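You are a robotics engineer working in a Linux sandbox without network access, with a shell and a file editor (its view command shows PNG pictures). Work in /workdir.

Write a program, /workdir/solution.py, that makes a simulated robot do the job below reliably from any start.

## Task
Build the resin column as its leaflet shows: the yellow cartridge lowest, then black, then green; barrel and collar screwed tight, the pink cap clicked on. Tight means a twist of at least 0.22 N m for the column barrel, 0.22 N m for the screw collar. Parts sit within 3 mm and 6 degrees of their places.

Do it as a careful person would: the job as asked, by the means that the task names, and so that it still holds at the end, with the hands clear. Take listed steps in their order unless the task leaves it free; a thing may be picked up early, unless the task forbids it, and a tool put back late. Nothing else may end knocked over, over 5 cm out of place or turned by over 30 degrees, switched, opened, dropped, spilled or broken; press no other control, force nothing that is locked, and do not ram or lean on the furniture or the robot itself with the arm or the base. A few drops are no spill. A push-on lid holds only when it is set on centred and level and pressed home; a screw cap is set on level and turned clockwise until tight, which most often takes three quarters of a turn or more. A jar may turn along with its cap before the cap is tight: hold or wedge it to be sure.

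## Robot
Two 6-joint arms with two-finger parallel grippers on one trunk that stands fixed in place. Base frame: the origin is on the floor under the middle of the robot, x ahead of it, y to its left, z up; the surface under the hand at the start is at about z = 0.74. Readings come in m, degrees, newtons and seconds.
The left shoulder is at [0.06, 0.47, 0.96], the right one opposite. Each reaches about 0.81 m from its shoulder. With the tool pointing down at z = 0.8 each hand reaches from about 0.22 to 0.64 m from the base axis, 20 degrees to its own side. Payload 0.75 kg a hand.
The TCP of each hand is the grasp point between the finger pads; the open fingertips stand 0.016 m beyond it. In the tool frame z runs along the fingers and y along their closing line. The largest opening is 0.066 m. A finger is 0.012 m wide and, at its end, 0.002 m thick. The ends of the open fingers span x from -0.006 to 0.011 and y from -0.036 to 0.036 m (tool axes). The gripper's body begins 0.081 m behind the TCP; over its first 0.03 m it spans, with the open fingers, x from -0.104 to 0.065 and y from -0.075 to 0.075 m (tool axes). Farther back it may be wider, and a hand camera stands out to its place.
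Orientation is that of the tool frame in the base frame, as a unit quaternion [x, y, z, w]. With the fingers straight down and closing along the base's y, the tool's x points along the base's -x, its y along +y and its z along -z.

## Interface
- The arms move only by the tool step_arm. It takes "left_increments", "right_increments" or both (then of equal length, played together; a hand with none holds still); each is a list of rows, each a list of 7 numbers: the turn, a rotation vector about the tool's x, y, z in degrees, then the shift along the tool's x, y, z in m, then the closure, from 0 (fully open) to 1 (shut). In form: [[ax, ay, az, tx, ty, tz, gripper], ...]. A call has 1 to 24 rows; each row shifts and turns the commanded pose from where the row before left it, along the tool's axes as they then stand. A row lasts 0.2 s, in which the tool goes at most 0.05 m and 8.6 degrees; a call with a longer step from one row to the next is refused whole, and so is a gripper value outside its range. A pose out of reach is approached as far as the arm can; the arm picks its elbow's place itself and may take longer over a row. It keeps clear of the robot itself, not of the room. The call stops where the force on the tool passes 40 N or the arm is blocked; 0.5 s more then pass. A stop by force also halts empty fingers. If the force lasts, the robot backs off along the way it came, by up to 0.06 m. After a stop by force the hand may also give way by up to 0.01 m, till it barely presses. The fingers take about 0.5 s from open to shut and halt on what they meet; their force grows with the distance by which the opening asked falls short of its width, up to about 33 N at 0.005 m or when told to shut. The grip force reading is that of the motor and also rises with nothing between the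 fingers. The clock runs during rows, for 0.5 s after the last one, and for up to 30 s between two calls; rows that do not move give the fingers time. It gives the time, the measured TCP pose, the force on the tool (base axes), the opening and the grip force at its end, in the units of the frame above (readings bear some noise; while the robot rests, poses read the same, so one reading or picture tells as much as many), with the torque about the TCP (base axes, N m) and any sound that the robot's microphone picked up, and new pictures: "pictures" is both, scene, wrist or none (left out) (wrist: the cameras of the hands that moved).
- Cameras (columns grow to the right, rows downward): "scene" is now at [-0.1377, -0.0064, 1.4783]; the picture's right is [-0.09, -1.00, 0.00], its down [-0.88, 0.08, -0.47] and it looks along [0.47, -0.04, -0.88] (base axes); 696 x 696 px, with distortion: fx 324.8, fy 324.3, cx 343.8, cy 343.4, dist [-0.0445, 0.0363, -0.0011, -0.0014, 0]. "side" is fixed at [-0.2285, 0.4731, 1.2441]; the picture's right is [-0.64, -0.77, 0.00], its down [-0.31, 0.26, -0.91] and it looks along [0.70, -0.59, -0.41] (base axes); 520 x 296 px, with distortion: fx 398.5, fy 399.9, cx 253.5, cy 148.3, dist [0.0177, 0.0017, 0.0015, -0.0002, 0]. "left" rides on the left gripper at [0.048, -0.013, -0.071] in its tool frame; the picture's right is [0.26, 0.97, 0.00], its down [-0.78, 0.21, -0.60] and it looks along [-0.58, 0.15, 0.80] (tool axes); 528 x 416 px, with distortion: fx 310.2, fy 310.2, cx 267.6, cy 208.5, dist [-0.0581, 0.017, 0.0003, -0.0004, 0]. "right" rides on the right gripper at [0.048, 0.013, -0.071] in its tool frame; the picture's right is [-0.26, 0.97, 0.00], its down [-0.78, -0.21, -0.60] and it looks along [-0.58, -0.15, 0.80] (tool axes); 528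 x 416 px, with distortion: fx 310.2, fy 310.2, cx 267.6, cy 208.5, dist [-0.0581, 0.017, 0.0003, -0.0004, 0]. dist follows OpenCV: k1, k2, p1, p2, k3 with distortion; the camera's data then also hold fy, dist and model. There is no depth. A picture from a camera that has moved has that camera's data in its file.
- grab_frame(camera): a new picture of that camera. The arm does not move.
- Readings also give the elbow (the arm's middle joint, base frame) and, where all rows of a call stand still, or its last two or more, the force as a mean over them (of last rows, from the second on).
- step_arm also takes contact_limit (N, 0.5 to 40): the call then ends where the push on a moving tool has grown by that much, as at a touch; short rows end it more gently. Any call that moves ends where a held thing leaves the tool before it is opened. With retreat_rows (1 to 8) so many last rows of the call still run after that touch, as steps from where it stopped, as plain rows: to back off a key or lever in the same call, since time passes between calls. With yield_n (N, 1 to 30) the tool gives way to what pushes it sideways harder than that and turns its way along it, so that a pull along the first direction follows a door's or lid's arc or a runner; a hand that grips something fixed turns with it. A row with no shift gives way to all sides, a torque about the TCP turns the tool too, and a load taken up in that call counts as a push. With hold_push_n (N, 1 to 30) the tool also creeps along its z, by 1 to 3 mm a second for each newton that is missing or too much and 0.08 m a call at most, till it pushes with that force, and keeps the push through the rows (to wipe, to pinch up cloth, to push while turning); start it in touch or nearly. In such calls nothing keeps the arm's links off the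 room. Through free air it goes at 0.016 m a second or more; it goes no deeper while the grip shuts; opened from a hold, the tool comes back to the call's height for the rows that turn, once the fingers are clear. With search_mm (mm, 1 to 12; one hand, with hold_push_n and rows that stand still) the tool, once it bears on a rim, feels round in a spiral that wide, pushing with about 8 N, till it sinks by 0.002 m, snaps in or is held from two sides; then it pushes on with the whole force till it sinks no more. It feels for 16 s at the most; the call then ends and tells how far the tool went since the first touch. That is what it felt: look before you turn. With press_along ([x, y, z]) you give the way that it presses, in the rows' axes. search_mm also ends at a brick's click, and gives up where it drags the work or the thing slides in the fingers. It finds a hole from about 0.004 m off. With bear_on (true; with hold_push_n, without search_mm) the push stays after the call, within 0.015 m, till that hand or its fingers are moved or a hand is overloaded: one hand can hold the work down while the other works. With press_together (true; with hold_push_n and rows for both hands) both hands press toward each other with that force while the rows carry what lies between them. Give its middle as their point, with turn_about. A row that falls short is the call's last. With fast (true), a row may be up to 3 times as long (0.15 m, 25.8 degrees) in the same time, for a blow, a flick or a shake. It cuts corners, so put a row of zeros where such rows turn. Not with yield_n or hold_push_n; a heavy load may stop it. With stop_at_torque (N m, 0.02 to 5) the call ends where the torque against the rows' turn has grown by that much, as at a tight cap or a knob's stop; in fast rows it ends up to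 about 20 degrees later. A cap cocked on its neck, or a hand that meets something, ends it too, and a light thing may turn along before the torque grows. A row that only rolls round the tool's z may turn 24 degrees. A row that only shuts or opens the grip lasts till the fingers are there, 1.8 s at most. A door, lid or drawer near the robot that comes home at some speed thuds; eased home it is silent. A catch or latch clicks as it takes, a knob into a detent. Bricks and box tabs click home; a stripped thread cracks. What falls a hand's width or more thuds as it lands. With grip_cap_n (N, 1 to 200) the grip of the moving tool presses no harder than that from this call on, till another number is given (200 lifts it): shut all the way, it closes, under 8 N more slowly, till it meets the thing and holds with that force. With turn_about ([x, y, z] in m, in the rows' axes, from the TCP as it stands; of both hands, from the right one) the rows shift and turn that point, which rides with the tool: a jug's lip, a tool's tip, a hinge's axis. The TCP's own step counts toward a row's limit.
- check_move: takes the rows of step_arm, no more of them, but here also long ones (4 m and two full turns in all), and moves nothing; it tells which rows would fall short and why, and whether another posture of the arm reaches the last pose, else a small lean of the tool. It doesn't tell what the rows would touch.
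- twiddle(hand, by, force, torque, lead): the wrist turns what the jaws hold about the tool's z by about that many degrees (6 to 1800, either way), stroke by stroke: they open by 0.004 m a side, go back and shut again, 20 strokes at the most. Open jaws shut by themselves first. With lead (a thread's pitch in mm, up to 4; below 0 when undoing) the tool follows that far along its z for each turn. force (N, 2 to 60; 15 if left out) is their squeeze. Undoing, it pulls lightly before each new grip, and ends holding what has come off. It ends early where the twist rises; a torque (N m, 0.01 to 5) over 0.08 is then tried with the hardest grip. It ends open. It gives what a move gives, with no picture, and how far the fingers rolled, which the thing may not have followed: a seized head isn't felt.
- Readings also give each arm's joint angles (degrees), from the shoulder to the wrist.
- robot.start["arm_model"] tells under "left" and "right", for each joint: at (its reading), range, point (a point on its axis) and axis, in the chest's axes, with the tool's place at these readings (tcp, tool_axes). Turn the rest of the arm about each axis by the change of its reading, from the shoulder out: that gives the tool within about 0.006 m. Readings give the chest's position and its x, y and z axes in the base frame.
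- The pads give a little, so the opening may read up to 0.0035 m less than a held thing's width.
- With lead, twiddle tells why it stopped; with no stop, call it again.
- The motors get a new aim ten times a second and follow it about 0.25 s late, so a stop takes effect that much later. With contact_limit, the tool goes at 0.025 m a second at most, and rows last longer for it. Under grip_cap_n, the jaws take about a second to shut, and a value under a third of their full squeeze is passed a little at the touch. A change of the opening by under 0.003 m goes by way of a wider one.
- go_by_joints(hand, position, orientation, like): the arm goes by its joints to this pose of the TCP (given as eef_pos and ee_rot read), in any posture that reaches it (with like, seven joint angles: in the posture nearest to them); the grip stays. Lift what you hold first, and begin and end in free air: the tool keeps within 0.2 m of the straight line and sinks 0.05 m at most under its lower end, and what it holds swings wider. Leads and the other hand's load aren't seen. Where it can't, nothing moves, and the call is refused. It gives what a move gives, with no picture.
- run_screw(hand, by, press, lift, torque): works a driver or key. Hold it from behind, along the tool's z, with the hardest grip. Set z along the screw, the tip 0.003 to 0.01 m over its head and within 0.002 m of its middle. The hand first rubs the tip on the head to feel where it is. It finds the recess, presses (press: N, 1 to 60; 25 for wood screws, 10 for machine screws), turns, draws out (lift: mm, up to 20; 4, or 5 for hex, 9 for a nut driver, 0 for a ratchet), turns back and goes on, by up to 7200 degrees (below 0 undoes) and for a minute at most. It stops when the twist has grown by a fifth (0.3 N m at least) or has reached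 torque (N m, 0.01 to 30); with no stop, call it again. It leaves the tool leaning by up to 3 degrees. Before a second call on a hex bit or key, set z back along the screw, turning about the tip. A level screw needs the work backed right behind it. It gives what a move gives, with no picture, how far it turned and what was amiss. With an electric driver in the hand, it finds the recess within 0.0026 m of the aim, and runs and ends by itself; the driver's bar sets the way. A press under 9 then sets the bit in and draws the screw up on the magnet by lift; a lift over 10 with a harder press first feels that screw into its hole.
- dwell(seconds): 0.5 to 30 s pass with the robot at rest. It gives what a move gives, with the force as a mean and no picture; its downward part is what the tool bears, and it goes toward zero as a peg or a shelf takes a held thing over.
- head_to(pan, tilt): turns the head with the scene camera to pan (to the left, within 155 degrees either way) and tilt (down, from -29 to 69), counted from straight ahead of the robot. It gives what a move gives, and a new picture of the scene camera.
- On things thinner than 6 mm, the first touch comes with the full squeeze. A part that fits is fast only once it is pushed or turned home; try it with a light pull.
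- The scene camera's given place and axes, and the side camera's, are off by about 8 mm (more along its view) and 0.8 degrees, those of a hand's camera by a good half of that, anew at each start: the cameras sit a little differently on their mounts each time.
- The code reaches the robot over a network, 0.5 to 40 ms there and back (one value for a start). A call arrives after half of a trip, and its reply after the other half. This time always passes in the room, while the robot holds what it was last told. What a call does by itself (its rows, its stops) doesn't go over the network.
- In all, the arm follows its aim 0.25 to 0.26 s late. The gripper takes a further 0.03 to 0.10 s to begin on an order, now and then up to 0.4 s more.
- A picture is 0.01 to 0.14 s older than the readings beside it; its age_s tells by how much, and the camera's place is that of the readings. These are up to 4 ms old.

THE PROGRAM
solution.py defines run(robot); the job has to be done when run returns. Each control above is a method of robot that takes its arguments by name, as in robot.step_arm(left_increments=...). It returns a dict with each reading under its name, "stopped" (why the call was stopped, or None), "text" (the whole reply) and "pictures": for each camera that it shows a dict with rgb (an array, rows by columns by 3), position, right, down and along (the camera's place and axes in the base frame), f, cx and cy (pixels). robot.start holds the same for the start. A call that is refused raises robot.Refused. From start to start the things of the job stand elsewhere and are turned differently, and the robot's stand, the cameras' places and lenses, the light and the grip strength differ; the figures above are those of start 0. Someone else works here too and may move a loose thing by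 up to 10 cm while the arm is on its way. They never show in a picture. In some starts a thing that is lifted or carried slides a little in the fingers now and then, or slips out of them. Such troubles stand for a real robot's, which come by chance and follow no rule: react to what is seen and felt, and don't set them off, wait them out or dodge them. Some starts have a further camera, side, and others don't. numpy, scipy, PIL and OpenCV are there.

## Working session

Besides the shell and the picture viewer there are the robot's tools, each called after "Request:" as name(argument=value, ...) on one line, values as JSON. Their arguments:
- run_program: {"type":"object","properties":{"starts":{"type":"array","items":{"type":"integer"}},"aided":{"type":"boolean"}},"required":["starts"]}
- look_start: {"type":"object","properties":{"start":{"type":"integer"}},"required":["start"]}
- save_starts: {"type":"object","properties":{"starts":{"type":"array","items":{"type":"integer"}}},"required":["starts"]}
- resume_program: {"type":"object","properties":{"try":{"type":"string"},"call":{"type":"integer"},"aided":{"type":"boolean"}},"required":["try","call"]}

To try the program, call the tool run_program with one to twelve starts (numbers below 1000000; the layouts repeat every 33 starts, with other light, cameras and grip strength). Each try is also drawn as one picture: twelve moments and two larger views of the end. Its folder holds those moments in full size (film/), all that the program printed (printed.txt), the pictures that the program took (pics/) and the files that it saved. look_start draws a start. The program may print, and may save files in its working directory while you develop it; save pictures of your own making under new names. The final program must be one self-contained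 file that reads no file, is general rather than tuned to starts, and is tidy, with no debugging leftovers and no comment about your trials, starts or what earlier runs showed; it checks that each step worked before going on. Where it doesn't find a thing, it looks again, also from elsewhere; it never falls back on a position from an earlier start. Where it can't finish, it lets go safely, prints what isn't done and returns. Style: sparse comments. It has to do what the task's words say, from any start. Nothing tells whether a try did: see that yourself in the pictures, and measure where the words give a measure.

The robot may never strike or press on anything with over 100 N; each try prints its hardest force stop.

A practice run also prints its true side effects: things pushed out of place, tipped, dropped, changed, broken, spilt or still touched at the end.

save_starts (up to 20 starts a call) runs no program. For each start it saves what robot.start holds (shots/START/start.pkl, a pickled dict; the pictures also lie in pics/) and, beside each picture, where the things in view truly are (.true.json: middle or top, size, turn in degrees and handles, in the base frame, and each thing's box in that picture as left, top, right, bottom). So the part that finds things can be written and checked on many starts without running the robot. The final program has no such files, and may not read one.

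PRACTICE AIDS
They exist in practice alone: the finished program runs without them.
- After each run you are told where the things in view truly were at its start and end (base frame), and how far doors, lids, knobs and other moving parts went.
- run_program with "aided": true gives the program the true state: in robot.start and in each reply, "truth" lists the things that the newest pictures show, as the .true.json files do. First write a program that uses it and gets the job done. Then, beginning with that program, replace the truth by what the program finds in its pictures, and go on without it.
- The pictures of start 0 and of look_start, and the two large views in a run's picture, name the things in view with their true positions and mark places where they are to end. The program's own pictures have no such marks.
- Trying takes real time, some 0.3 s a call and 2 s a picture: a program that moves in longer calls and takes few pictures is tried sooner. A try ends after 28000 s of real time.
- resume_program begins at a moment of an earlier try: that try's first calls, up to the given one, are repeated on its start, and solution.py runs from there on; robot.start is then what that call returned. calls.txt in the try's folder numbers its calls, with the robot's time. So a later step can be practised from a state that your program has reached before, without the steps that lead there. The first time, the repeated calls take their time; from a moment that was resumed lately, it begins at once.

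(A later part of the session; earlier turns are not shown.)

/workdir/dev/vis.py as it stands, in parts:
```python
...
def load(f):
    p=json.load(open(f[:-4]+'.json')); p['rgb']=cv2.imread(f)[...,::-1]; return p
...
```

View /workdir/start0/pics/000_scene.png

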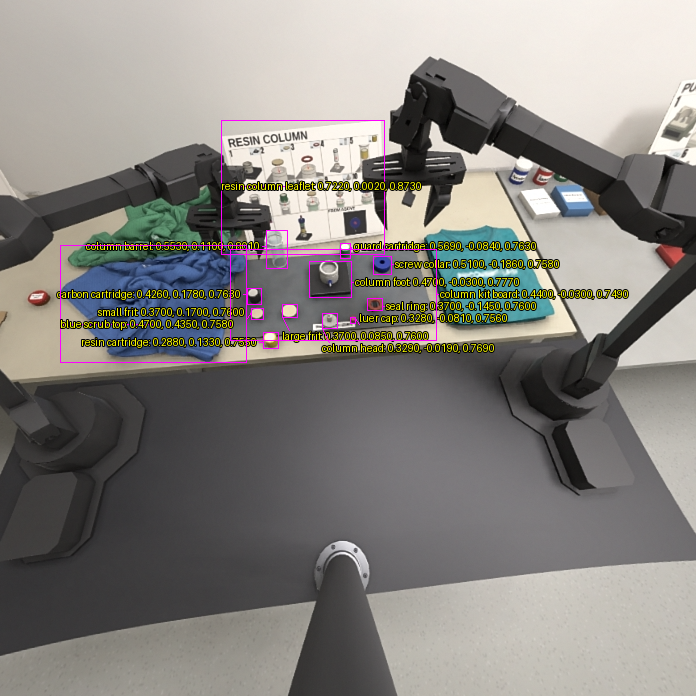

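```bash
cd /workdir; cat dev/cam.py dev/fing.py dev/cal2.py dev/cal3.py dev/e3.py dev/e4.py dev/mont.py dev/crop.py summ.py; ls runs/007_start2/pics | head -50; ls runs/008_start9/pics; python summ.py
```

```text
import numpy as np, cv2, json, pickle
from scipy.spatial.transform import Rotation as Rot
np.set_printoptions(precision=4,suppress=True,linewidth=200)
def campose(p):
    R=np.array([p['right'],p['down'],p['along']],float).T
    u,_,v=np.linalg.svd(R); return np.array(p['position'],float),u@v
def proj(p,X,c=None,R=None):
    if c is None: c,R=campose(p)
    Y=(np.asarray(X)-c)@R
    x=Y[...,0]/Y[...,2]; y=Y[...,1]/Y[...,2]
    k1,k2,p1,p2,k3=p['dist']; r2=x*x+y*y; k=1+k1*r2+k2*r2*r2
    return np.stack([p['f']*(x*k+2*p1*x*y+p2*(r2+2*x*x))+p['cx'],p['fy']*(y*k+p1*(r2+2*y*y)+2*p2*x*y)+p['cy']],-1)
from vis import *
M0=step([48,-13,-71,-31.149,-23.95,72.407])
Mk=step([47.878,-12.763,-70.782,-31.149,-23.95,72.407])
kin={'007_start2':[0.597,0.714,10.103,0.005,0.086,-0.852],'007_start35':[2.686,-4.744,5.949,0.41,1.085,-1.412],'008_start9':[-1.477,-0.67,8.277,0.028,0.714,-0.29],'008_start30':[-2.427,1.839,2.43,-0.557,-0.393,0.065],'008_start12':[-1.313,0.213,-0.067,-0.483,-0.712,0.479],'008_start42':[1.091,1.962,-5.967,-0.432,1.064,-1.766]}
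D=[]
for k,run in enumerate(kin):
    fs=sorted(glob.glob(f'../runs/{run}/pics/*_left.png'))[1:]
    op=[float(l.split()[-2]) for l in open(f'../runs/{run}/printed.txt').read().split('\n')[1:5 if '007' in run else 2]]
    for f,w in zip(fs,op): D.append((k,View(load(f)),w))
print([(k,w) for k,v,w in D])
names=['xf','sf','zt','xn','yn','sx','sy','dw','ky','yt']; G0=np.array([-6,0,16,6,1,0.4,0.35,0,0,0.])
def edges(G,w):
    xf,sf,zt,xn,yn,sx,sy,dw,ky,yt=G; L=[]
    for s in(-1,1):
        y=w*500+dw
        L+=[line([xf+2*sf,s*(y+2*ky),zt-2],[xf+45*sf,s*(y+45*ky),zt-45],25),line([xf+1.5,s*(y+yt),zt],[xn-1.5,s*(y+yt),zt],8),line([xn+2*sx,s*(y+yn+2*sy),zt-2],[xn+32*sx,s*(y+yn+32*sy),zt-32],25)]
    return np.concatenate([l[0] for l in L])/1000,np.concatenate([l[1] for l in L]),np.concatenate([[i%3]*len(l[0]) for i,l in enumerate(L)])
x=np.r_[G0,np.zeros(7*len(kin))]; K=list(kin.values())
def mount(x,k): d=x[10+7*k:17+7*k]; return step([0,0,0,0,0,d[6]])@Mk@step(K[k])@step(d[:6])
for span in(40,20,10,5,3,2):
    O=[]
    for k,v,w in D:
        P,T,tag=edges(x[:10],w); v.pose=mount(x,k); u=v.project(P); t=unit(v.project(P+T*1e-4)-u); n=np.c_[-t[:,1],t[:,0]]
        ok=(u>6).all(1)&(u[:,0]<v.w-7)&(u[:,1]<v.h-7)
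        if w<0.02: ok&=tag==2
        d,s=v.edges(u,n,span); ok&=s>25
        if span>15: ok&=tag!=1
        O.append((ok,n[ok],(u+d[:,None]*n)[ok],tag[ok]))
    def res(x,pr=True):
        r=[((v.project(edges(x[:10],w)[0][ok],mount(x,k))-e)*n).sum(1)/0.3 for (k,v,w),(ok,n,e,tag) in zip(D,O)]
        return np.concatenate(r+([(x[:10]-G0)/[1,.1,2,2,1,.2,.2,.3,.02,.3],(x[10:].reshape(-1,7)/[.3,.3,.3,.1,.1,.1,2]).ravel()*3] if pr else []))
    x=least_squares(res,x,loss='soft_l1',f_scale=max(1,span/3)).x
    r=res(x,False)*.3; tg=np.concatenate([o[3] for o in O])
    print(span,dict(zip(names,np.round(x[:10],3).tolist())),[np.median(abs(r[tg==i])).round(2) for i in range(3) if (tg==i).any()])
print(x[10:].reshape(-1,7))
for k in range(6): print(unstep(inv(M0)@mount(x,k)))
ims=[]
for k,v,w in D[:4]:
    v.pose=mount(x,k); ims.append(draw(v,v.project(edges(x[:10],w)[0]),None,1.2))
cv2.imwrite('/tmp/a.png',np.vstack([np.hstack(ims[i:i+2]) for i in(0,2)]))
from vis import *
import sys
from scipy.sparse import lil_matrix, csr_matrix
import scipy.sparse.linalg as sla, scipy.sparse as sp
run=sys.argv[1]
fs,X,obs=pickle.load(open(f'/tmp/tracks_{run}.pkl','rb'))
V=[View(load(f)) for f in fs]; n=len(V); oi=obs[:,0].astype(int); oj=obs[:,1].astype(int)
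def ba(X,extra=None,G=None,iters=8,pw=1):
    ng=0 if G is None else len(G)
    for it in range(iters):
        rows=[];N=6*n+ng+3*len(X); H=np.zeros((N,N)); g=np.zeros(N); es=[]
        for i,v in enumerate(V):
            m=oi==i; P=X[oj[m]]
            if m.sum():
                u=v.project(P); e=u-obs[m,2:]; w=1/(1+((e**2).sum(1)/(max(0.5,12/2**it if extra is None else 0))**2))/0.3**2; es+=list(np.hypot(*e.T))
                Jc=np.stack([(v.project(P,v.pose@step(np.eye(6)[k]*1e-3))-u)/1e-3 for k in range(6)],-1)
                Jx=np.stack([(v.project(P+np.eye(3)[k]*1e-6)-u)/1e-3 for k in range(3)],-1)
                for a,j in enumerate(oj[m]):
                    ix=np.r_[6*i:6*i+6,6*n+ng+3*j:6*n+ng+3*j+3]; J=np.c_[Jc[a],Jx[a]]; H[np.ix_(ix,ix)]+=w[a]*J.T@J; g[ix]+=w[a]*J.T@e[a]
            e=unstep(inv(v.read)@v.pose); w=pw/np.array([8,8,8,3,3,3.])**2; ix=np.arange(6*i,6*i+6); H[ix,ix]+=w; g[ix]+=w*e
            if extra:
                r=extra(i,v,G)
                if r:
                    J,e,w=r; ix=np.r_[6*i:6*i+6,6*n:6*n+ng]; H[np.ix_(ix,ix)]+=J.T@(w[:,None]*J); g[ix]+=J.T@(w*e)
        if ng: ix=np.arange(6*n,6*n+ng); H[ix,ix]+=1/GS**2; g[ix]+=(G-G0)/GS**2
        d=-np.linalg.solve(H+1e-5*np.eye(N),g)
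        for i,v in enumerate(V): v.pose=v.pose@step(d[6*i:6*i+6])
        X=X+d[6*n+ng:].reshape(-1,3)/1000
        if ng: G+=d[6*n:6*n+ng]
    print('sift median',np.median(es)); return X
X=ba(X,iters=10)
spec=dict(fx=(470,.01),fy=(170,.01),fz=(748,.01),H=(58,.3),Ro=(25,.1),Ri=(20.5,.1),ch=(0.5,.5),dep=(12,1),pl=(55,.3),pt=(16,1),fil=(2,.3),
 cx=(530,.3),cy=(-9,.3),cz=(747.7,.3),cR=(25.3,.5),cH=(20,.3),cr=(7.5,1),hx=(537,.3),hy=(268,.3),hz=(748.2,.3),hR=(20,.3),hf=(13,1),hs=(6.4,.5),hH=(34,5))
TR={}
for r in pickle.load(open(f'../runs/{run}/log.pkl','rb')):
    for t in r.get('truth') or []: TR.setdefault(t['name'],t)
for k,nm,sg in(('f','column foot',.01),('c','screw collar',.3),('h','column head',.3)):
    t=TR[nm]; spec[k+'x']=(t['centre'][0]*1000,sg); spec[k+'y']=(t['centre'][1]*1000,sg); spec[k+'z']=(t['foot_top_z'][0]*1000,sg)
HEADOK=TR['column head']['tilt']==0
FT=np.array([spec['fx'][0],spec['fy'][0],spec['fz'][0]+58])/1000
names=list(spec); G0=np.array([spec[k][0] for k in names],float); GS=np.array([spec[k][1] for k in names],float); G=G0.copy()
def model(G,eye,only=False):
    g=dict(zip(names,G/1000)); o=np.array([g['fx'],g['fy'],g['fz']]); e=eye-o; out=[]
    sol=[(g['Ri'],g['Ro']-g['ch'],g['H']-g['dep'],g['H']),(g['Ri'],g['Ro'],g['H']-g['dep'],g['H']-g['ch']),(0,g['Ro'],0,g['H']-g['dep'])]
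    L=[circle(g['Ri'],g['H'],60),circle(g['Ro'],g['H']-g['ch'],60),flank(g['Ro'],g['pt']+.008,g['H']-.002,e,12),circle(g['Ro'],g['pt'],40),circle(g['Ri'],g['H']-g['dep'],30)]
    for k in range(4):
        R=rot([0,0,k*np.pi/2]); a=g['pl']-g['fil']; zz=g['pt']-g['fil']; ee=R.T@e
        d=unit([ee[0]-a,0,ee[2]-zz]); nn=np.array([d[2],0,-d[0]])
        if ee[0]>g['pl']+.002: zz=g['fil']; d=unit([ee[0]-a,0,ee[2]-zz]); nn=np.array([d[2],0,-d[0]])
        P,T=line([a,-a+.004,zz],[a,a-.004,zz],16); L.append(((P+nn*g['fil'])@R.T,T@R.T))
    P=np.concatenate([l[0] for l in L]);T=np.concatenate([l[1] for l in L]); out.append((P+o,T,~hidden(P,e,sol),np.concatenate([[k]*len(l[0]) for k,l in enumerate(L)])))
    if not only:
      o=np.array([g['cx'],g['cy'],g['cz']]); e=eye-o
      L=[circle(g['cR'],g['cH'],40),circle(g['cr'],g['cH'],16),circle(g['cR'],0,40),flank(g['cR'],0,g['cH'],e,5)]
      P=np.concatenate([l[0] for l in L]);T=np.concatenate([l[1] for l in L]); out.append((P+o,T,~hidden(P,e,[(0,g['cR'],0,g['cH'])]),np.concatenate([[10+k]*len(l[0]) for k,l in enumerate(L)])))
      o=np.array([g['hx'],g['hy'],g['hz']]); e=eye-o
      L=[circle(g['hR'],g['hf'],40),circle(g['hs'],g['hf'],16),flank(g['hs'],g['hf'],g['hH'],e,5)]
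      P=np.concatenate([l[0] for l in L]);T=np.concatenate([l[1] for l in L]); out.append((P+o,T,~hidden(P,e,[(0,g['hs'],0,g['hH'])])&HEADOK,np.concatenate([[20+k]*len(l[0]) for k,l in enumerate(L)])))
    return [np.concatenate([o[k] for o in out]) for k in range(4)]
w0=View(load(sorted(glob.glob(f'../runs/{run}/pics/*_left.png'))[1])); FM=(w0.rgb.mean(2)<90).astype(np.uint8); FM[:130]=0; FM=cv2.dilate(FM,np.ones((9,9)))>0
def samples(v,G,only=False):
    P,T,ok,tag=model(G,v.pose[:3,3],only); Y=put(inv(v.pose),P); u=v.project(P); t=unit(v.project(P+T*1e-4)-u)
    ok&=(Y[:,2]>0.02)&(abs(Y[:,0]/Y[:,2])<1.1)&(abs(Y[:,1]/Y[:,2])<1)&(u[:,0]>4)&(u[:,0]<v.w-5)&(u[:,1]>4)&(u[:,1]<v.h-5)
    ok[ok]=~FM[u[ok,1].astype(int),u[ok,0].astype(int)]
    return u,np.c_[-t[:,1],t[:,0]],ok,tag
# rigid start: shift search of the foot in each view, then a common transform
pairs=[]
for v in V:
    u,nn,ok,tag=samples(v,G,True); ok&=tag<3
    if ok.sum()<100: continue
    g=cv2.GaussianBlur(v.rgb.mean(2),(0,0),2); gx,gy=cv2.Sobel(g,-1,1,0)/8,cv2.Sobel(g,-1,0,1)/8; S=0;R=60
    gx,gy=[cv2.copyMakeBorder(a,R,R,R,R,0) for a in(gx,gy)]
    for (x,y),m in zip(u[ok].round().astype(int),nn[ok]): S=S+np.tanh(abs(gx[y:y+2*R+1,x:x+2*R+1]*m[0]+gy[y:y+2*R+1,x:x+2*R+1]*m[1])/4)
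    dy,dx=np.array(np.unravel_index(S.argmax(),S.shape))-R; pairs.append((v,v.project(FT)+[dx,dy]))
r=least_squares(lambda x:np.concatenate([v.project(x)-u for v,u in pairs]),FT,loss='soft_l1'); print('foot seen at',r.x,np.median(abs(r.fun)))
d=FT-r.x; X+=d
for v in V: v.pose[:3,3]+=d
# level the scene with the fitted joint offsets
from kin import *
M=step([47.878,-12.763,-70.782,-31.149,-23.95,72.407]); Q=[ik('left',(v.read@inv(M))[:3,3],(v.read@inv(M))[:3,:3]) for v in V]
C=frame(FT)
def rr(x): return np.array([unstep(inv(frame(*fk('left',q+np.radians(np.r_[0,x[1:6]])))@M@step(x[6:12]))@C@step(x[12:18])@inv(C)@v.pose) for q,v in zip(Q,V)])
x=least_squares(lambda x:np.r_[(rr(x)*[1,1,1,4,4,4]).ravel(),x*0.1],np.zeros(18),loss='soft_l1').x; print('pre',x,np.median(abs(rr(x)),0))
G_=C@step(np.r_[0,0,0,x[15:18]])@inv(C); X=put(G_,X)
for v in V: v.pose=G_@v.pose
res={}
def extra(i,v,G):
    u,nn,ok,tag=samples(v,G,only)
    if only: ok&=tag<3
    if ok.sum()<5: return
    u,nn=u[ok],nn[ok]; d,s=v.edges(u,nn,span); eye=v.pose[:3,3]; P=model(G,eye,only)[0][ok]
    J=[((v.project(P,v.pose@step(np.eye(6)[k]*1e-3))-u)*nn).sum(1)/1e-3 for k in range(6)]
    J+=[((v.project(model(G+np.eye(len(G))[k]*1e-3,eye,only)[0][ok])-u)*nn).sum(1)/1e-3 for k in range(len(G))]
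    res[i]=(tag[ok],d,s)
    return np.array(J).T,-d,np.clip(s/12,0,1)**2/(1+(d/(span/4))**2)/0.4**2
for only,span in[(True,10),(True,5),(False,8),(False,4),(False,2.5)]:
    X=ba(X,extra,G,5,0.05); print(dict(zip(names,np.round(G,2).tolist())))
tag,d,s=[np.concatenate([r[k] for r in res.values()]) for k in range(3)]
for t in np.unique(tag): m=(tag==t)&(s>5); print(t,m.sum(),(tag==t).sum(),'med %.2f mad %.2f'%(np.median(d[m]),np.median(abs(d[m]))))
pickle.dump([(f,v.read,v.pose) for f,v in zip(fs,V)],open(f'/tmp/poses_{run}.pkl','wb'))
ims=[]
for i in(0,3,5,7,12,20):
    u,nn,ok,tag=samples(V[i],G); ims.append(draw(V[i],u[ok],None,1.4))
cv2.imwrite('/tmp/a.png',np.vstack([np.hstack(ims[i:i+2]) for i in(0,2,4)]))
from vis import *; from kin import *
import sys
L=pickle.load(open('../runs/006_start2/log.pkl','rb'))
# nominal mount from many readings
Ms={'left':[],'right':[]}
for s in range(33):
    st=pickle.load(open(f'../shots/{s}/start.pkl','rb'))
    for h in Ms:
        T=frame(st[h+'_eef_pos'],Rot.from_quat(st[h+'_ee_rot']).as_matrix()); Ms[h].append(unstep(inv(T)@View(st['pictures'][h]).read))
for h in []: print(h,np.mean(Ms[h],0),np.std(Ms[h],0))
M=step(np.mean(Ms['left'],0))
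for run in sys.argv[2:]:
    D=pickle.load(open(f'/tmp/poses_{run}.pkl','rb'))
    Q=[ik('left',(r@inv(M))[:3,3],(r@inv(M))[:3,:3]) for f,r,t in D]
    def res(x):
        o=[]
        for q,(f,r,t) in zip(Q,D): o.append(unstep(inv(frame(*fk('left',q+np.radians(x[:6])))@M@step(x[6:12])@inv(M))@t@inv(M)))
        return np.array(o)
    r=least_squares(lambda x:np.r_[(res(x)*[1,1,1,4,4,4]).ravel(),x*0.05],np.zeros(12),loss='soft_l1'); print(run,r.x); e=res(r.x); print(np.median(abs(e),0))
    for q,(f,rd,t),ee in zip(Q,D,e):
        T=t@inv(M@step(r.x[6:12])); qt=ik('left',T[:3,3],T[:3,:3])
        if sys.argv[1]=='v': print(f[-12:-9],np.round(np.degrees(q)),'dq',np.round(np.degrees(qt-q),2),'res',np.round(ee,1))
import time
def run(robot):
    b=Bot(robot); t0=time.time()
    b.go('right',[0.3,-0.3,1.05],D,pics='none')
    F=np.array([0.47,0.17,0])
    for g in (0,0.3,0.6,0.9,1):
        b.go('left',[0.45,0.3,1.12],ori(0,60),g=g,hold=3)
    b.g['left']=0
    print('T',time.time()-t0,b.r['clock'])
    for az,t,ro,z in [(-36,40,0,.9),(-36,20,0,.92),(-36,0,0,.9),(-36,20,0,.85),(-36,40,0,.84),(-75,40,0,.84),(-75,20,0,.89),(-110,35,0,.87),(-75,0,0,.88),(0,0,0,.89),(0,20,0,.88),(0,40,0,.86),(35,30,0,.86),(50,0,0,.88),(-36,15,60,.89),(-36,15,-60,.89),(-36,0,100,.89)]:
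        b.go('left',F+[0,0,z],ori(az,t,ro))
    print('T',time.time()-t0,b.r['clock'])
    R=ori(-36,25); p=F+[0,0,0.85]; e=Rot.from_euler('z',-36,degrees=True).as_matrix()
    b.go('left',F+[0,0,0.9],R,pics='none')
    for ax in range(3):
        for s in (1,-1):
            b.go('left',p+e[:,ax]*0.02*s,R,pics='none'); b.go('left',p,R,hold=2)
    for ax in range(3):
        for s in (1,-1):
            b.go('left',p,R*Rot.from_rotvec(np.eye(3)[ax]*0.15*s),pics='none'); b.go('left',p,R,hold=2)
    print('T',time.time()-t0,b.r['clock'])
    b.go('left',[0.40,0.12,0.9],ori(-40,0),g=0.4,pics='none')
    b.go('left',[0.37,0.07,0.88],ori(-30,0),pics='none')
    b.go('right',[0.33,-0.12,1.0],ori(80,50),pics='both')
    b.go('right',[0.34,-0.09,0.96],ori(80,60))
    b.go('left',[0.37,0.07,0.88],ori(-90,0),pics='none'); r=robot.grab_frame(camera='right'); b.note(r)
    b.go('left',[0.37,0.07,0.88],ori(20,0),pics='none'); r=robot.grab_frame(camera='right'); b.note(r)
    b.go('left',[0.37,0.07,0.88],ori(70,0),pics='none'); r=robot.grab_frame(camera='right'); b.note(r)
    print('T',time.time()-t0,b.r['clock'])
    b.save()
import time
def run(robot):
    b=Bot(robot); t0=time.time()
    b.go('right',[0.3,-0.3,1.05],D,pics='both')
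    F=np.array(b.T['column foot']['centre'])*[1,1,0]
    b.go('left',[0.45,0.3,1.12],ori(0,60),g=0,hold=3)
    for az,t,ro,z in [(-36,30,0,.9),(-36,20,0,.92),(-36,0,0,.9),(-36,20,0,.87),(-36,35,0,.87),(-75,30,0,.87),(-75,15,0,.89),(-110,20,0,.88),(-75,0,0,.88),(0,0,0,.89),(0,20,0,.88),(0,35,0,.86),(35,25,0,.86),(50,0,0,.88),(-36,15,60,.89),(-36,15,-60,.89)]:
        b.go('left',F+[0,0,z],ori(az,t,ro))
    R=ori(-36,25); p=F+[0,0,0.87]; e=Rot.from_euler('z',-36,degrees=True).as_matrix()
    b.go('left',F+[0,0,0.9],R,pics='none')
    for ax in range(3):
        for s in (1,-1):
            b.go('left',p+e[:,ax]*0.02*s,R,pics='none'); b.go('left',p,R,hold=2)
    for ax in range(3):
        for s in (1,-1):
            b.go('left',p,R*Rot.from_rotvec(np.eye(3)[ax]*0.15*s),pics='none'); b.go('left',p,R,hold=2)
    for dx,dy,z,az,t in[(-.1,.1,.92,-30,10),(-.18,.0,.9,-20,10),(-.15,-.15,.9,0,10),(-.1,.2,.95,-30,20),(.02,.2,.93,-60,10),(-.02,-.1,.88,0,20)]:
        b.go('left',F+[dx,dy,z],ori(az,t),hold=1)
    print('T',time.time()-t0,b.r['clock'])
    b.save()
import sys,cv2,numpy as np
# mont.py out cols scale [rot] files...
out,cols,sc=sys.argv[1],int(sys.argv[2]),float(sys.argv[3]); fs=sys.argv[4:]
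rot=fs[0]=='rot'
if rot: fs=fs[1:]
ims=[]
for f in fs:
    im=cv2.imread(f)
    if rot: im=im[::-1,::-1].copy()
    im=cv2.resize(im,None,fx=sc,fy=sc,interpolation=cv2.INTER_CUBIC if sc>1 else cv2.INTER_AREA)
    cv2.putText(im,f.split('/')[-1][:-4],(4,16),0,0.55,(0,255,255),1,cv2.LINE_AA); ims.append(im)
H=max(i.shape[0] for i in ims);W=max(i.shape[1] for i in ims)
M=np.zeros((H*((len(ims)+cols-1)//cols),W*cols,3),np.uint8)
for k,i in enumerate(ims): M[k//cols*H:k//cols*H+i.shape[0],k%cols*W:k%cols*W+i.shape[1]]=i
cv2.imwrite(out,M)
import sys,cv2,numpy as np
# crop.py out cols size file:cx:cy:half[:r] ...   (coordinates in the picture rotated by 180 if :r)
out,cols,S=sys.argv[1],int(sys.argv[2]),int(sys.argv[3]); ims=[]
for a in sys.argv[4:]:
    f,cx,cy,h,*r=a.split(':'); cx,cy,h=int(cx),int(cy),int(h); im=cv2.imread(f)
    if r: im=im[::-1,::-1].copy()
    im=cv2.copyMakeBorder(im,300,300,300,300,0)[cy-h+300:cy+h+300,cx-h+300:cx+h+300]
    ims.append(cv2.resize(im,(S,S),interpolation=cv2.INTER_CUBIC))
M=np.zeros((S*((len(ims)+cols-1)//cols),S*cols,3),np.uint8)
for k,i in enumerate(ims): M[k//cols*S:k//cols*S+S,k%cols*S:k%cols*S+S]=i
cv2.imwrite(out,M)
import json,pickle,sys
import numpy as np
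names=['resin cartridge','carbon cartridge','guard cartridge','column head','column barrel','screw collar','luer cap']
for s in range(33):
    T={}
    for c in ['scene','side','left','right']:
        try: t=json.load(open(f'shots/{s}/pics/000_{c}.true.json'))
        except: continue
        for th in t['things']: T[th['name']]=th
    f=np.array(T['column foot']['centre'])
    out='%2d foot %.3f %.3f y%d|'%(s,f[0],f[1],T['column foot']['yaw'])
    for n in names:
        if n not in T: out+=' %s ----'%n.split()[0][:3]; continue
        c=np.array(T[n]['centre'])
        out+=' %s %4d %4d %3d t%d|'%(n.split()[-1 if 'column' in n else 0][:3],(c[0]-f[0])*1000,(c[1]-f[1])*1000,T[n]['foot_top_z'][1]*1000,T[n]['tilt'])
    print(out, [k for k in T if k not in names+['large frit','small frit','seal ring','column foot','column kit board','resin column leaflet','folded scrub top','blue scrub top']])
000_left.json
000_left.png
000_right.json
000_right.png
000_scene.json
000_scene.png
000_side.json
000_side.png
002_left.json
002_left.png
004_left.json
004_left.png
005_left.json
005_left.png
006_left.json
006_left.png
007_left.json
007_left.png
009_left.json
009_left.png
010_left.json
010_left.png
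011_left.json
011_left.png
012_left.json
012_left.png
014_left.json
014_left.png
015_left.json
015_left.png
016_left.json
016_left.png
017_left.json
017_left.png
019_left.json
019_left.png
020_left.json
020_left.png
021_left.json
021_left.png
023_left.json
023_left.png
024_left.json
024_left.png
025_left.json
025_left.png
026_left.json
026_left.png
028_left.json
028_left.png
000_left.json
000_left.png
000_right.json
000_right.png
000_scene.json
000_scene.png
000_side.json
000_side.png
001_right.json
001_right.png
001_scene.json
001_scene.png
002_left.json
002_left.png
003_left.json
003_left.png
005_left.json
005_left.png
006_left.json
006_left.png
007_left.json
007_left.png
008_left.json
008_left.png
009_left.json
009_left.png
011_left.json
011_left.png
012_left.json
012_left.png
013_left.json
013_left.png
014_left.json
014_left.png
016_left.json
016_left.png
017_left.json
017_left.png
018_left.json
018_left.png
019_left.json
019_left.png
021_left.json
021_left.png
022_left.json
022_left.png
026_left.json
026_left.png
029_left.json
029_left.png
031_left.json
031_left.png
033_left.json
033_left.png
036_left.json
036_left.png
038_left.json
038_left.png
040_left.json
040_left.png
043_left.json
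043_left.png
045_left.json
045_left.png
048_left.json
048_left.png
050_left.json
050_left.png
052_left.json
052_left.png
054_left.json
054_left.png
055_left.json
055_left.png
056_left.json
056_left.png
058_left.json
058_left.png
059_left.json
059_left.png
060_left.json
060_left.png
 0 foot 0.470 -0.030 y-90| res -182  163 770 t0| car  -43  208 778 t0| gua   98  -54 778 t0| hea -140   11 790 t0| bar   83  140 854 t0| scr   40 -156 768 t0| lue -141  -51 764 t0| []
 1 foot 0.470 0.020 y-90| res -104  -16 779 t0| car -151  179 779 t0| gua -180 -158 780 t19| hea  -29  200 791 t0| bar   58  160 855 t0| scr   36 -186 768 t0| lue   38 -108 764 t0| []
 2 foot 0.470 0.170 y-90| res -124  -45 778 t0| car -195 -108 770 t0| gua -100   13 778 t0| hea   67   98 790 t0| bar   75  171 855 t0| scr   60 -179 768 t0| lue   -9 -175 764 t0| []
 3 foot 0.520 0.120 y-90| res -148   42 778 t0| car   75  137 779 t0| gua -137 -230 778 t0| hea   58  202 791 t0| bar   -3  120 855 t0| scr -191  -39 760 t0| lue  -57   98 764 t0| []
 4 foot 0.470 -0.030 y-90| res -178 -109 780 t21| car -197   83 778 t90| gua   76  -94 778 t0| hea  -94   36 790 t0| bar   92  121 855 t0| scr -117 -187 768 t0| lue -184 -184 756 t0| []
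 5 foot 0.470 0.120 y-90| res -195 -181 770 t0| car -187  -19 770 t0| gua   41  102 779 t0| hea  -32  132 791 t0| bar   50  200 855 t0| scr -104 -219 768 t0| lue  -22   76 765 t0| []
 6 foot 0.520 0.020 y-90| res -202   19 770 t0| car -195   90 770 t0| gua   71  -84 778 t0| hea -129   -5 791 t0| bar    7  182 855 t0| scr   -1 -214 768 t0| lue -176 -152 756 t0| []
 7 foot 0.470 0.070 y-90| res  -76 -172 778 t0| car -182   78 770 t0| gua -184    0 770 t0| hea -183  136 782 t0| bar  -24  159 855 t0| scr -168 -197 778 t18| lue   83   40 765 t0| []
 8 foot 0.470 0.070 y-90| res -181  -76 779 t18| car   57   91 779 t0| gua  -79 -186 778 t0| hea    2  180 791 t0| bar   72  196 855 t0| scr   50 -200 768 t0| lue -119   -1 764 t0| []
 9 foot 0.470 0.120 y-90| res -156  -66 778 t0| car -155  186 779 t0| gua  -36  185 779 t0| hea   62  133 791 t0| bar   -5  121 855 t0| scr -145 -216 768 t0| lue   -6 -197 764 t0| []
10 foot 0.470 0.120 y-90| res  -32 -123 778 t0| car -138  -54 778 t0| gua   94 -103 778 t0| hea  -29  200 791 t0| bar -163   15 854 t0| scr   50 -200 768 t0| lue  111 -146 756 t0| []
11 foot 0.520 0.020 y-90| res -153  -60 778 t0| car   65  114 779 t0| gua -153 -208 778 t0| hea   40 -103 790 t0| bar  -21   99 855 t0| scr  -55 -225 768 t0| lue -177   38 756 t90| []
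12 foot 0.470 0.120 y-90| res   44 -193 778 t0| car   89    3 778 t0| gua   37   88 779 t0| hea -179  185 796 t26| bar   73  141 855 t0| scr -155   28 768 t0| lue   10 -125 764 t0| []
13 foot 0.470 0.070 y-90| res -106   39 778 t0| car  -32 -170 778 t0| gua   40 -106 778 t0| hea -126  -44 790 t0| bar   42  117 854 t0| scr   51 -218 768 t0| lue -186 -224 754 t90| []
14 foot 0.470 -0.030 y-90| res -142 -210 778 t0| car   78  112 779 t0| gua   14 -174 778 t0| hea   -7  150 791 t0| bar -155  -12 855 t0| scr   80 -113 768 t0| lue  -55 -160 764 t0| []
15 foot 0.520 0.020 y-90| res -154   23 778 t0| car  -39  201 779 t0| gua -158 -218 778 t0| hea   79   97 790 t0| bar   49  200 855 t0| scr  -23 -190 768 t0| lue  -82   22 764 t0| []
16 foot 0.470 -0.030 y-90| res   82 -104 778 t0| car  -23 -102 778 t0| gua -181  -36 779 t18| hea   42  111 790 t0| bar   83  188 854 t0| scr  -80 -223 768 t0| lue -187 -147 756 t0| []
17 foot 0.470 0.170 y-90| res -132  -30 778 t0| car -189  100 778 t90| gua   18 -104 778 t0| hea   34  182 791 t0| bar   66   99 855 t0| scr -119 -217 768 t0| lue   78 -102 764 t0| []
18 foot 0.520 0.120 y-90| res -162 -160 778 t0| car -196   51 770 t0| gua -133   35 778 t0| hea -180  152 793 t22| bar   59  149 854 t0| scr   -4 -202 768 t0| lue  -30  -76 764 t0| []
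19 foot 0.470 -0.030 y-90| res -143 -177 778 t0| car   35  133 778 t0| gua -141   12 778 t0| hea -181   74 794 t20| bar   50  200 854 t0| scr   61 -117 768 t0| lue   73 -198 764 t0| []
20 foot 0.470 -0.030 y-90| res   41 -138 778 t0| car   37  127 779 t0| gua -133  -43 778 t0| hea -182  164 782 t0| bar -135   44 854 t0| scr  -54 -198 768 t0| lue  127   22 754 t90| []
21 foot 0.520 -0.030 y-90| res   -4 -161 778 t0| car -184   52 770 t0| gua -107   -1 778 t0| hea  -30  100 790 t0| bar   54  164 854 t0| scr   50  -97 768 t0| lue -155  -78 764 t0| []
22 foot 0.470 0.070 y-90| res -158 -116 778 t0| car -109   -1 778 t0| gua -196 -233 774 t90| hea  -99   52 790 t0| bar   66  101 855 t0| scr  -41 -220 768 t0| lue -150   35 764 t0| []
23 foot 0.520 0.120 y-90| res  -93  -28 778 t0| car -195  100 774 t90| gua   94  112 778 t0| hea -178  188 797 t30| bar   81 -108 854 t0| scr    1 -158 768 t0| lue  -54 -164 764 t0| []
24 foot 0.470 -0.030 y-90| res -178  -18 781 t22| car   69  117 778 t0| gua   68 -191 778 t0| hea  -18   98 790 t0| bar   50  200 855 t0| scr -101  -47 768 t0| lue   -1 -171 764 t0| []
25 foot 0.520 0.070 y-90| res   65 -180 778 t0| car -204   81 770 t0| gua -182 -130 770 t0| hea -149  172 791 t0| bar   54  166 855 t0| scr -181  -15 772 t12| lue -107 -243 764 t0| []
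26 foot 0.570 0.020 y-90| res  -52 -198 778 t0| car   13   92 779 t0| gua -117 -215 778 t0| hea  -29  200 791 t0| bar   80  143 855 t0| scr   69 -149 768 t0| lue  -79   67 765 t0| []
27 foot 0.470 -0.030 y-90| res -183  -40 778 t17| car    2 -207 778 t0| gua -186 -225 770 t0| hea -148  188 790 t0| bar -139   46 854 t0| scr   78 -176 768 t0| lue   26 -135 764 t0| []
28 foot 0.520 0.020 y-90| res -130   48 778 t0| car -115  -63 778 t0| gua -199  -74 770 t0| hea -178  188 799 t47| bar   70  113 854 t0| scr   11 -199 768 t0| lue  118 -170 754 t90| []
29 foot 0.520 0.120 y-90| res  -49 -203 778 t0| car -156   44 778 t0| gua -195 -208 770 t0| hea -141  -47 790 t0| bar -196  199 846 t0| scr   36 -167 768 t0| lue   12 -103 764 t0| []
30 foot 0.470 0.170 y-90| res  -29 -100 778 t0| car -118 -202 778 t0| gua -193  -37 774 t90| hea -179   16 796 t25| bar  -10  145 855 t0| scr   67 -138 768 t0| lue -186 -121 756 t0| []
31 foot 0.520 -0.030 y-90| res -189   80 770 t0| car -182    4 770 t0| gua -163  154 779 t0| hea -113   17 791 t0| bar   41 -120 854 t0| scr   62  133 769 t0| lue  -60 -176 764 t0| []
32 foot 0.520 -0.030 y-90| res   10 -122 778 t0| car   17  129 779 t0| gua -159 -105 778 t0| hea -107   50 790 t0| bar   80  134 855 t0| scr   79 -208 768 t0| lue   22 -241 764 t0| []
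```

```bash
cd /workdir; python dev/mont.py /tmp/a.png 3 1 rot runs/008_start9/pics/{005,009,016,055,056,058}_left.png; python dev/crop.py /tmp/b.png 1 1000 start0/pics/000_side.png:260:148:260; ls pics | head; ls runs/005_start2/pics runs/004_start28/pics runs/003_start0/pics | tr '\n' ' '
```

```text
runs/003_start0/pics: 000_left.json 000_left.png 000_right.json 000_right.png 000_scene.json 000_scene.png 000_side.json 000_side.png 001_right.json 001_right.png 002_left.json 002_left.png 003_left.json 003_left.png 004_left.json 004_left.png 006_left.json 006_left.png 007_left.json 007_left.png 008_left.json 008_left.png 009_left.json 009_left.png 009_scene.json 009_scene.png 010_left.json 010_left.png 011_left.json 011_left.png 012_left.json 012_left.png 013_left.json 013_left.png 014_left.json 014_left.png 016_left.json 016_left.png 017_right.json 017_right.png 018_right.json 018_right.png 018_scene.json 018_scene.png  runs/004_start28/pics: 000_left.json 000_left.png 000_right.json 000_right.png 000_scene.json 000_scene.png 000_side.json 000_side.png  runs/005_start2/pics: 000_left.json 000_left.png 000_right.json 000_right.png 000_scene.json 000_scene.png 000_side.json 000_side.png 002_left.json 002_left.png 003_left.json 003_left.png 005_left.json 005_left.png 006_left.json 006_left.png 007_left.json 007_left.png 010_left.json 010_left.png 011_left.json 011_left.png 013_left.json 013_left.png 015_left.json 015_left.png 016_left.json 016_left.png 019_left.json 019_left.png 021_left.json 021_left.png 022_left.json 022_left.png 024_left.json 024_left.png 024_scene.json 024_scene.png 025_right.json 025_right.png 026_right.json 026_right.png 027_right.json 027_right.png 
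```

View /tmp/a.png

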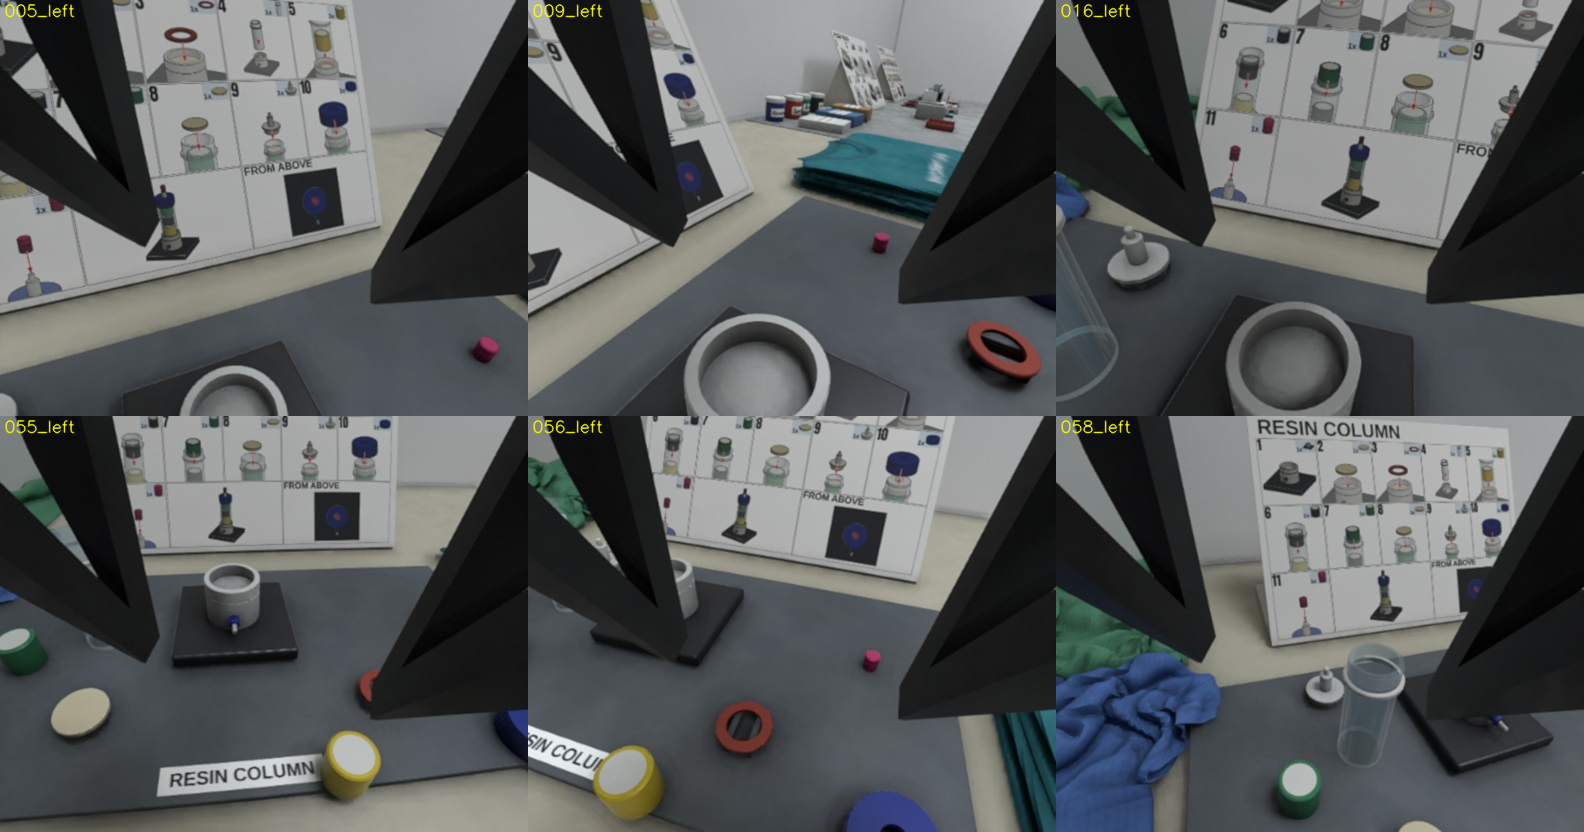

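```bash
mkdir -p /workdir/src; cd /workdir; cat > src/a_geo.py <<'EOF'
import numpy as np
import cv2
from scipy.spatial.transform import Rotation

# Lengths are in mm; poses are 4 x 4 matrices in the base frame.
SHOULDER = {'left': np.array([60., 470, 960]), 'right': np.array([60., -470, 960])}
UPPER, FORE, HAND = 305.9, 300.0, 199.7
FLANGE = np.array([[0, 0, 1], [0, 1, 0], [-1, 0, 0.]])
UP = np.array([0, 0, 1.])


def unit(v):
    v = np.asarray(v, float)
    return v / (np.linalg.norm(v, axis=-1, keepdims=True) + 1e-12)


def rot(degrees):
    return cv2.Rodrigues(np.radians(np.asarray(degrees, float)))[0]


def frame(p=(0, 0, 0), R=None):
    T = np.eye(4)
    T[:3, 3] = p
    if R is not None:
        T[:3, :3] = R
    return T


def inv(T):
    return frame(-T[:3, :3].T @ T[:3, 3], T[:3, :3].T)


def put(T, points):
    return np.asarray(points, float) @ T[:3, :3].T + T[:3, 3]


def step(x):
    return frame(x[:3], rot(x[3:6]))


def unstep(T):
    return np.r_[T[:3, 3], Rotation.from_matrix(T[:3, :3]).as_rotvec(degrees=True)]


def lean(azimuth, tilt):
    """Tool axes: the fingers point down and lean towards the azimuth, closing level."""
    return rot([0, 0, azimuth]) @ rot([0, 180 - tilt, 0])


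def forward(hand, q):
    R = rot([0, 0, q[0]]) @ rot([0, q[1], 0])
    p = SHOULDER[hand] + R[:, 2] * UPPER
    R = R @ rot([0, q[2] - 90, 0])
    p = p + R[:, 0] * FORE
    R = R @ rot([q[3], 0, 0]) @ rot([0, q[4], 0])
    return frame(p + R[:, 0] * HAND, R @ rot([q[5], 0, 0]) @ FLANGE)


def stretch(hand, T):
    return np.linalg.norm(T[:3, 3] - HAND * T[:3, 2] - SHOULDER[hand])


def inverse(hand, T):
    w = T[:3, 3] - HAND * T[:3, 2] - SHOULDER[hand]
    elbow = np.arccos(np.clip((w @ w - UPPER ** 2 - FORE ** 2) / (2 * UPPER * FORE), -1, 1))
    pitch = np.arctan2(np.hypot(w[0], w[1]), w[2])
    pitch -= np.arctan2(FORE * np.sin(elbow), UPPER + FORE * np.cos(elbow))
    q = np.degrees([np.arctan2(w[1], w[0]), pitch, elbow])
    M = (rot([0, 0, q[0]]) @ rot([0, q[1] + q[2] - 90, 0])).T @ T[:3, :3] @ FLANGE.T
    wrist = [np.arctan2(M[1, 0], -M[2, 0]), np.arccos(np.clip(M[0, 0], -1, 1)), np.arctan2(M[0, 1], M[0, 2])]
    return np.r_[q, np.degrees(wrist)]


def blend(A, B, s):
    turn = unstep(inv(A) @ B)[3:]
    return frame(A[:3, 3] + s * (B[:3, 3] - A[:3, 3]), A[:3, :3] @ rot(s * turn))
EOF
cat > dev/e5.py <<'EOF'

import pickle
def tool(r,h): return frame(np.array(r[h+'_eef_pos'])*1000,Rotation.from_quat(r[h+'_ee_rot']).as_matrix())
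def run(robot):
    h='left'; LOG=[]; rng=np.random.default_rng(1)
    F=np.array([.2,.78,.5,.2,.28,.25]); TAU=7.
    def note(r,kind,aims):
        p=r['pictures'].get(h) if r.get('pictures') else None
        LOG.append(dict(kind=kind,aims=np.array(aims),q=inverse(h,tool(r,h)),clock=r['clock'],joints=r[h+'_joint angles'],force=r[h+'_force'],torque=r[h+'_wrist_torque'],stopped=r['stopped'],text=r['text']))
    def anchor(T):
        r=robot.go_by_joints(hand=h,position=list(T[:3,3]/1000),orientation=list(Rotation.from_matrix(T[:3,:3]).as_quat()),like=S['j'])
        S['aim']=inverse(h,T); S['j']=r[h+'_joint angles']; note(r,'anchor',[S['aim']])
    def play(aims,kind):
        A=forward(h,S['aim']); rows=[]
        for a in aims:
            B=forward(h,a); x=unstep(inv(A)@B); rows.append([float(v) for v in (*x[3:],*x[:3]/1000,0)]); A=B
        r=robot.step_arm(left_increments=rows); S['aim']=aims[-1]; S['j']=r[h+'_joint angles']; note(r,kind,aims)
    def dwell(t): note(robot.dwell(seconds=t),'dwell',[S['aim']])
    def move(T,n):
        q0=LOG[-1]['q']; A=forward(h,q0); s=np.arange(n+1)/n; s=s*s*(3-2*s)
        Q=np.array([inverse(h,blend(A,T,k)) for k in s]); V=np.gradient(Q,axis=0)/.2
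        play(list(Q+np.clip(V*TAU,-F,F))+[Q[-1]],'move')
    S=dict(j=robot.start[h+'_joint angles']); note(robot.start,'start',[np.zeros(6)])
    for p,az,t in[((400,200,950),-35,10),((470,50,930),-45,30),((380,200,850),-40,10)]:
        T=frame(p,lean(az,t))
        if az==-35: anchor(T)
        else: move(T,20)
        for t in(1,2,4,8): dwell(t)
        for k in range(6):
            move(frame(T[:3,3]+rng.normal(0,8,3),rot(rng.normal(0,2,3))@T[:3,:3]),8); dwell(1.5)
        for k in range(8):
            q=LOG[-1]['q']; play([q+F*rng.uniform(-1,1,6)*[.8,1.5][k%2]]*int(rng.integers(2,12))+[q],'pulse')
        dwell(3)
    anchor(forward(h,LOG[-1]['q'])); dwell(2); dwell(6)
    pickle.dump(LOG,open('log.pkl','wb'))
EOF
cat src/a_geo.py dev/e5.py > solution.py
python - <<'EOF'
import pickle,numpy as np
exec(open('/workdir/src/a_geo.py').read())
np.set_printoptions(precision=2,suppress=True,linewidth=200)
E=[]
for s in range(33):
    st=pickle.load(open(f'/workdir/shots/{s}/start.pkl','rb'))
    for h in SHOULDER:
        T=frame(np.array(st[h+'_eef_pos'])*1000,Rotation.from_quat(st[h+'_ee_rot']).as_matrix())
        E.append(np.r_[inverse(h,T),st[h+'_joint angles']])
E=np.array(E); print(E[:4]); print(np.std(E[:,[1,2,4]]-E[:,[7,9,11]],0),np.mean(E[:,[1,2,4]]-E[:,[7,9,11]],0))
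print(st['arm_model']['left'])
EOF
```

```text
[[-43.63  30.78  69.78   0.11  80.32 -43.42  43.6   19.6    0.    80.9    0.    80.5   43.4 ]
 [ 50.45  19.97  62.48   0.24  98.33  50.14  50.4    8.8    0.    73.6    0.3   98.4   50.1 ]
 [-50.58  19.86  70.87   0.16  90.18 -50.35  50.6    8.7    0.    82.     0.    90.3   50.3 ]
 [ 50.64  20.25  64.37  -0.16  96.28  50.28  50.6    9.     0.    75.6   -0.1   96.3   50.3 ]]
[0.04 0.07 0.07] [ 11.2  -11.18  -0.06]
{'at': [60.93, 19.26, 0.0, 62.55, 0.21, 99.14, 60.64], 'range': [[-175.0, 175.0], [-104.0, 70.0], [0.0, 0.0], [2.0, 178.0], [-175.0, 175.0], [-105.0, 126.0], [-175.0, 175.0]], 'point': [[0.06, 0.47, -0.048], [0.06, 0.47, 0.0], [0.06, 0.47, 0.0], [0.1354, 0.3344, 0.2636], [0.2316, 0.1613, 0.292], [0.2797, 0.0748, 0.3063], [0.2785, 0.0762, 0.2016]], 'axis': [[0.0, 0.0, -1.0], [0.8741, 0.4858, 0.0], [0.0, 0.0, 0.0], [0.8741, 0.4858, 0.0], [-0.4809, 0.8652, -0.1424], [0.8743, 0.4854, -0.0036], [0.0112, -0.0129, 0.9999]], 'slides': [False, False, False, False, False, False, False], 'tcp': [0.2775, 0.0774, 0.1066], 'tool_axes': [[-0.9999, 0.0048, 0.0105], [0.0049, 0.9999, 0.0128], [-0.0104, 0.0129, -0.9999]]}
```

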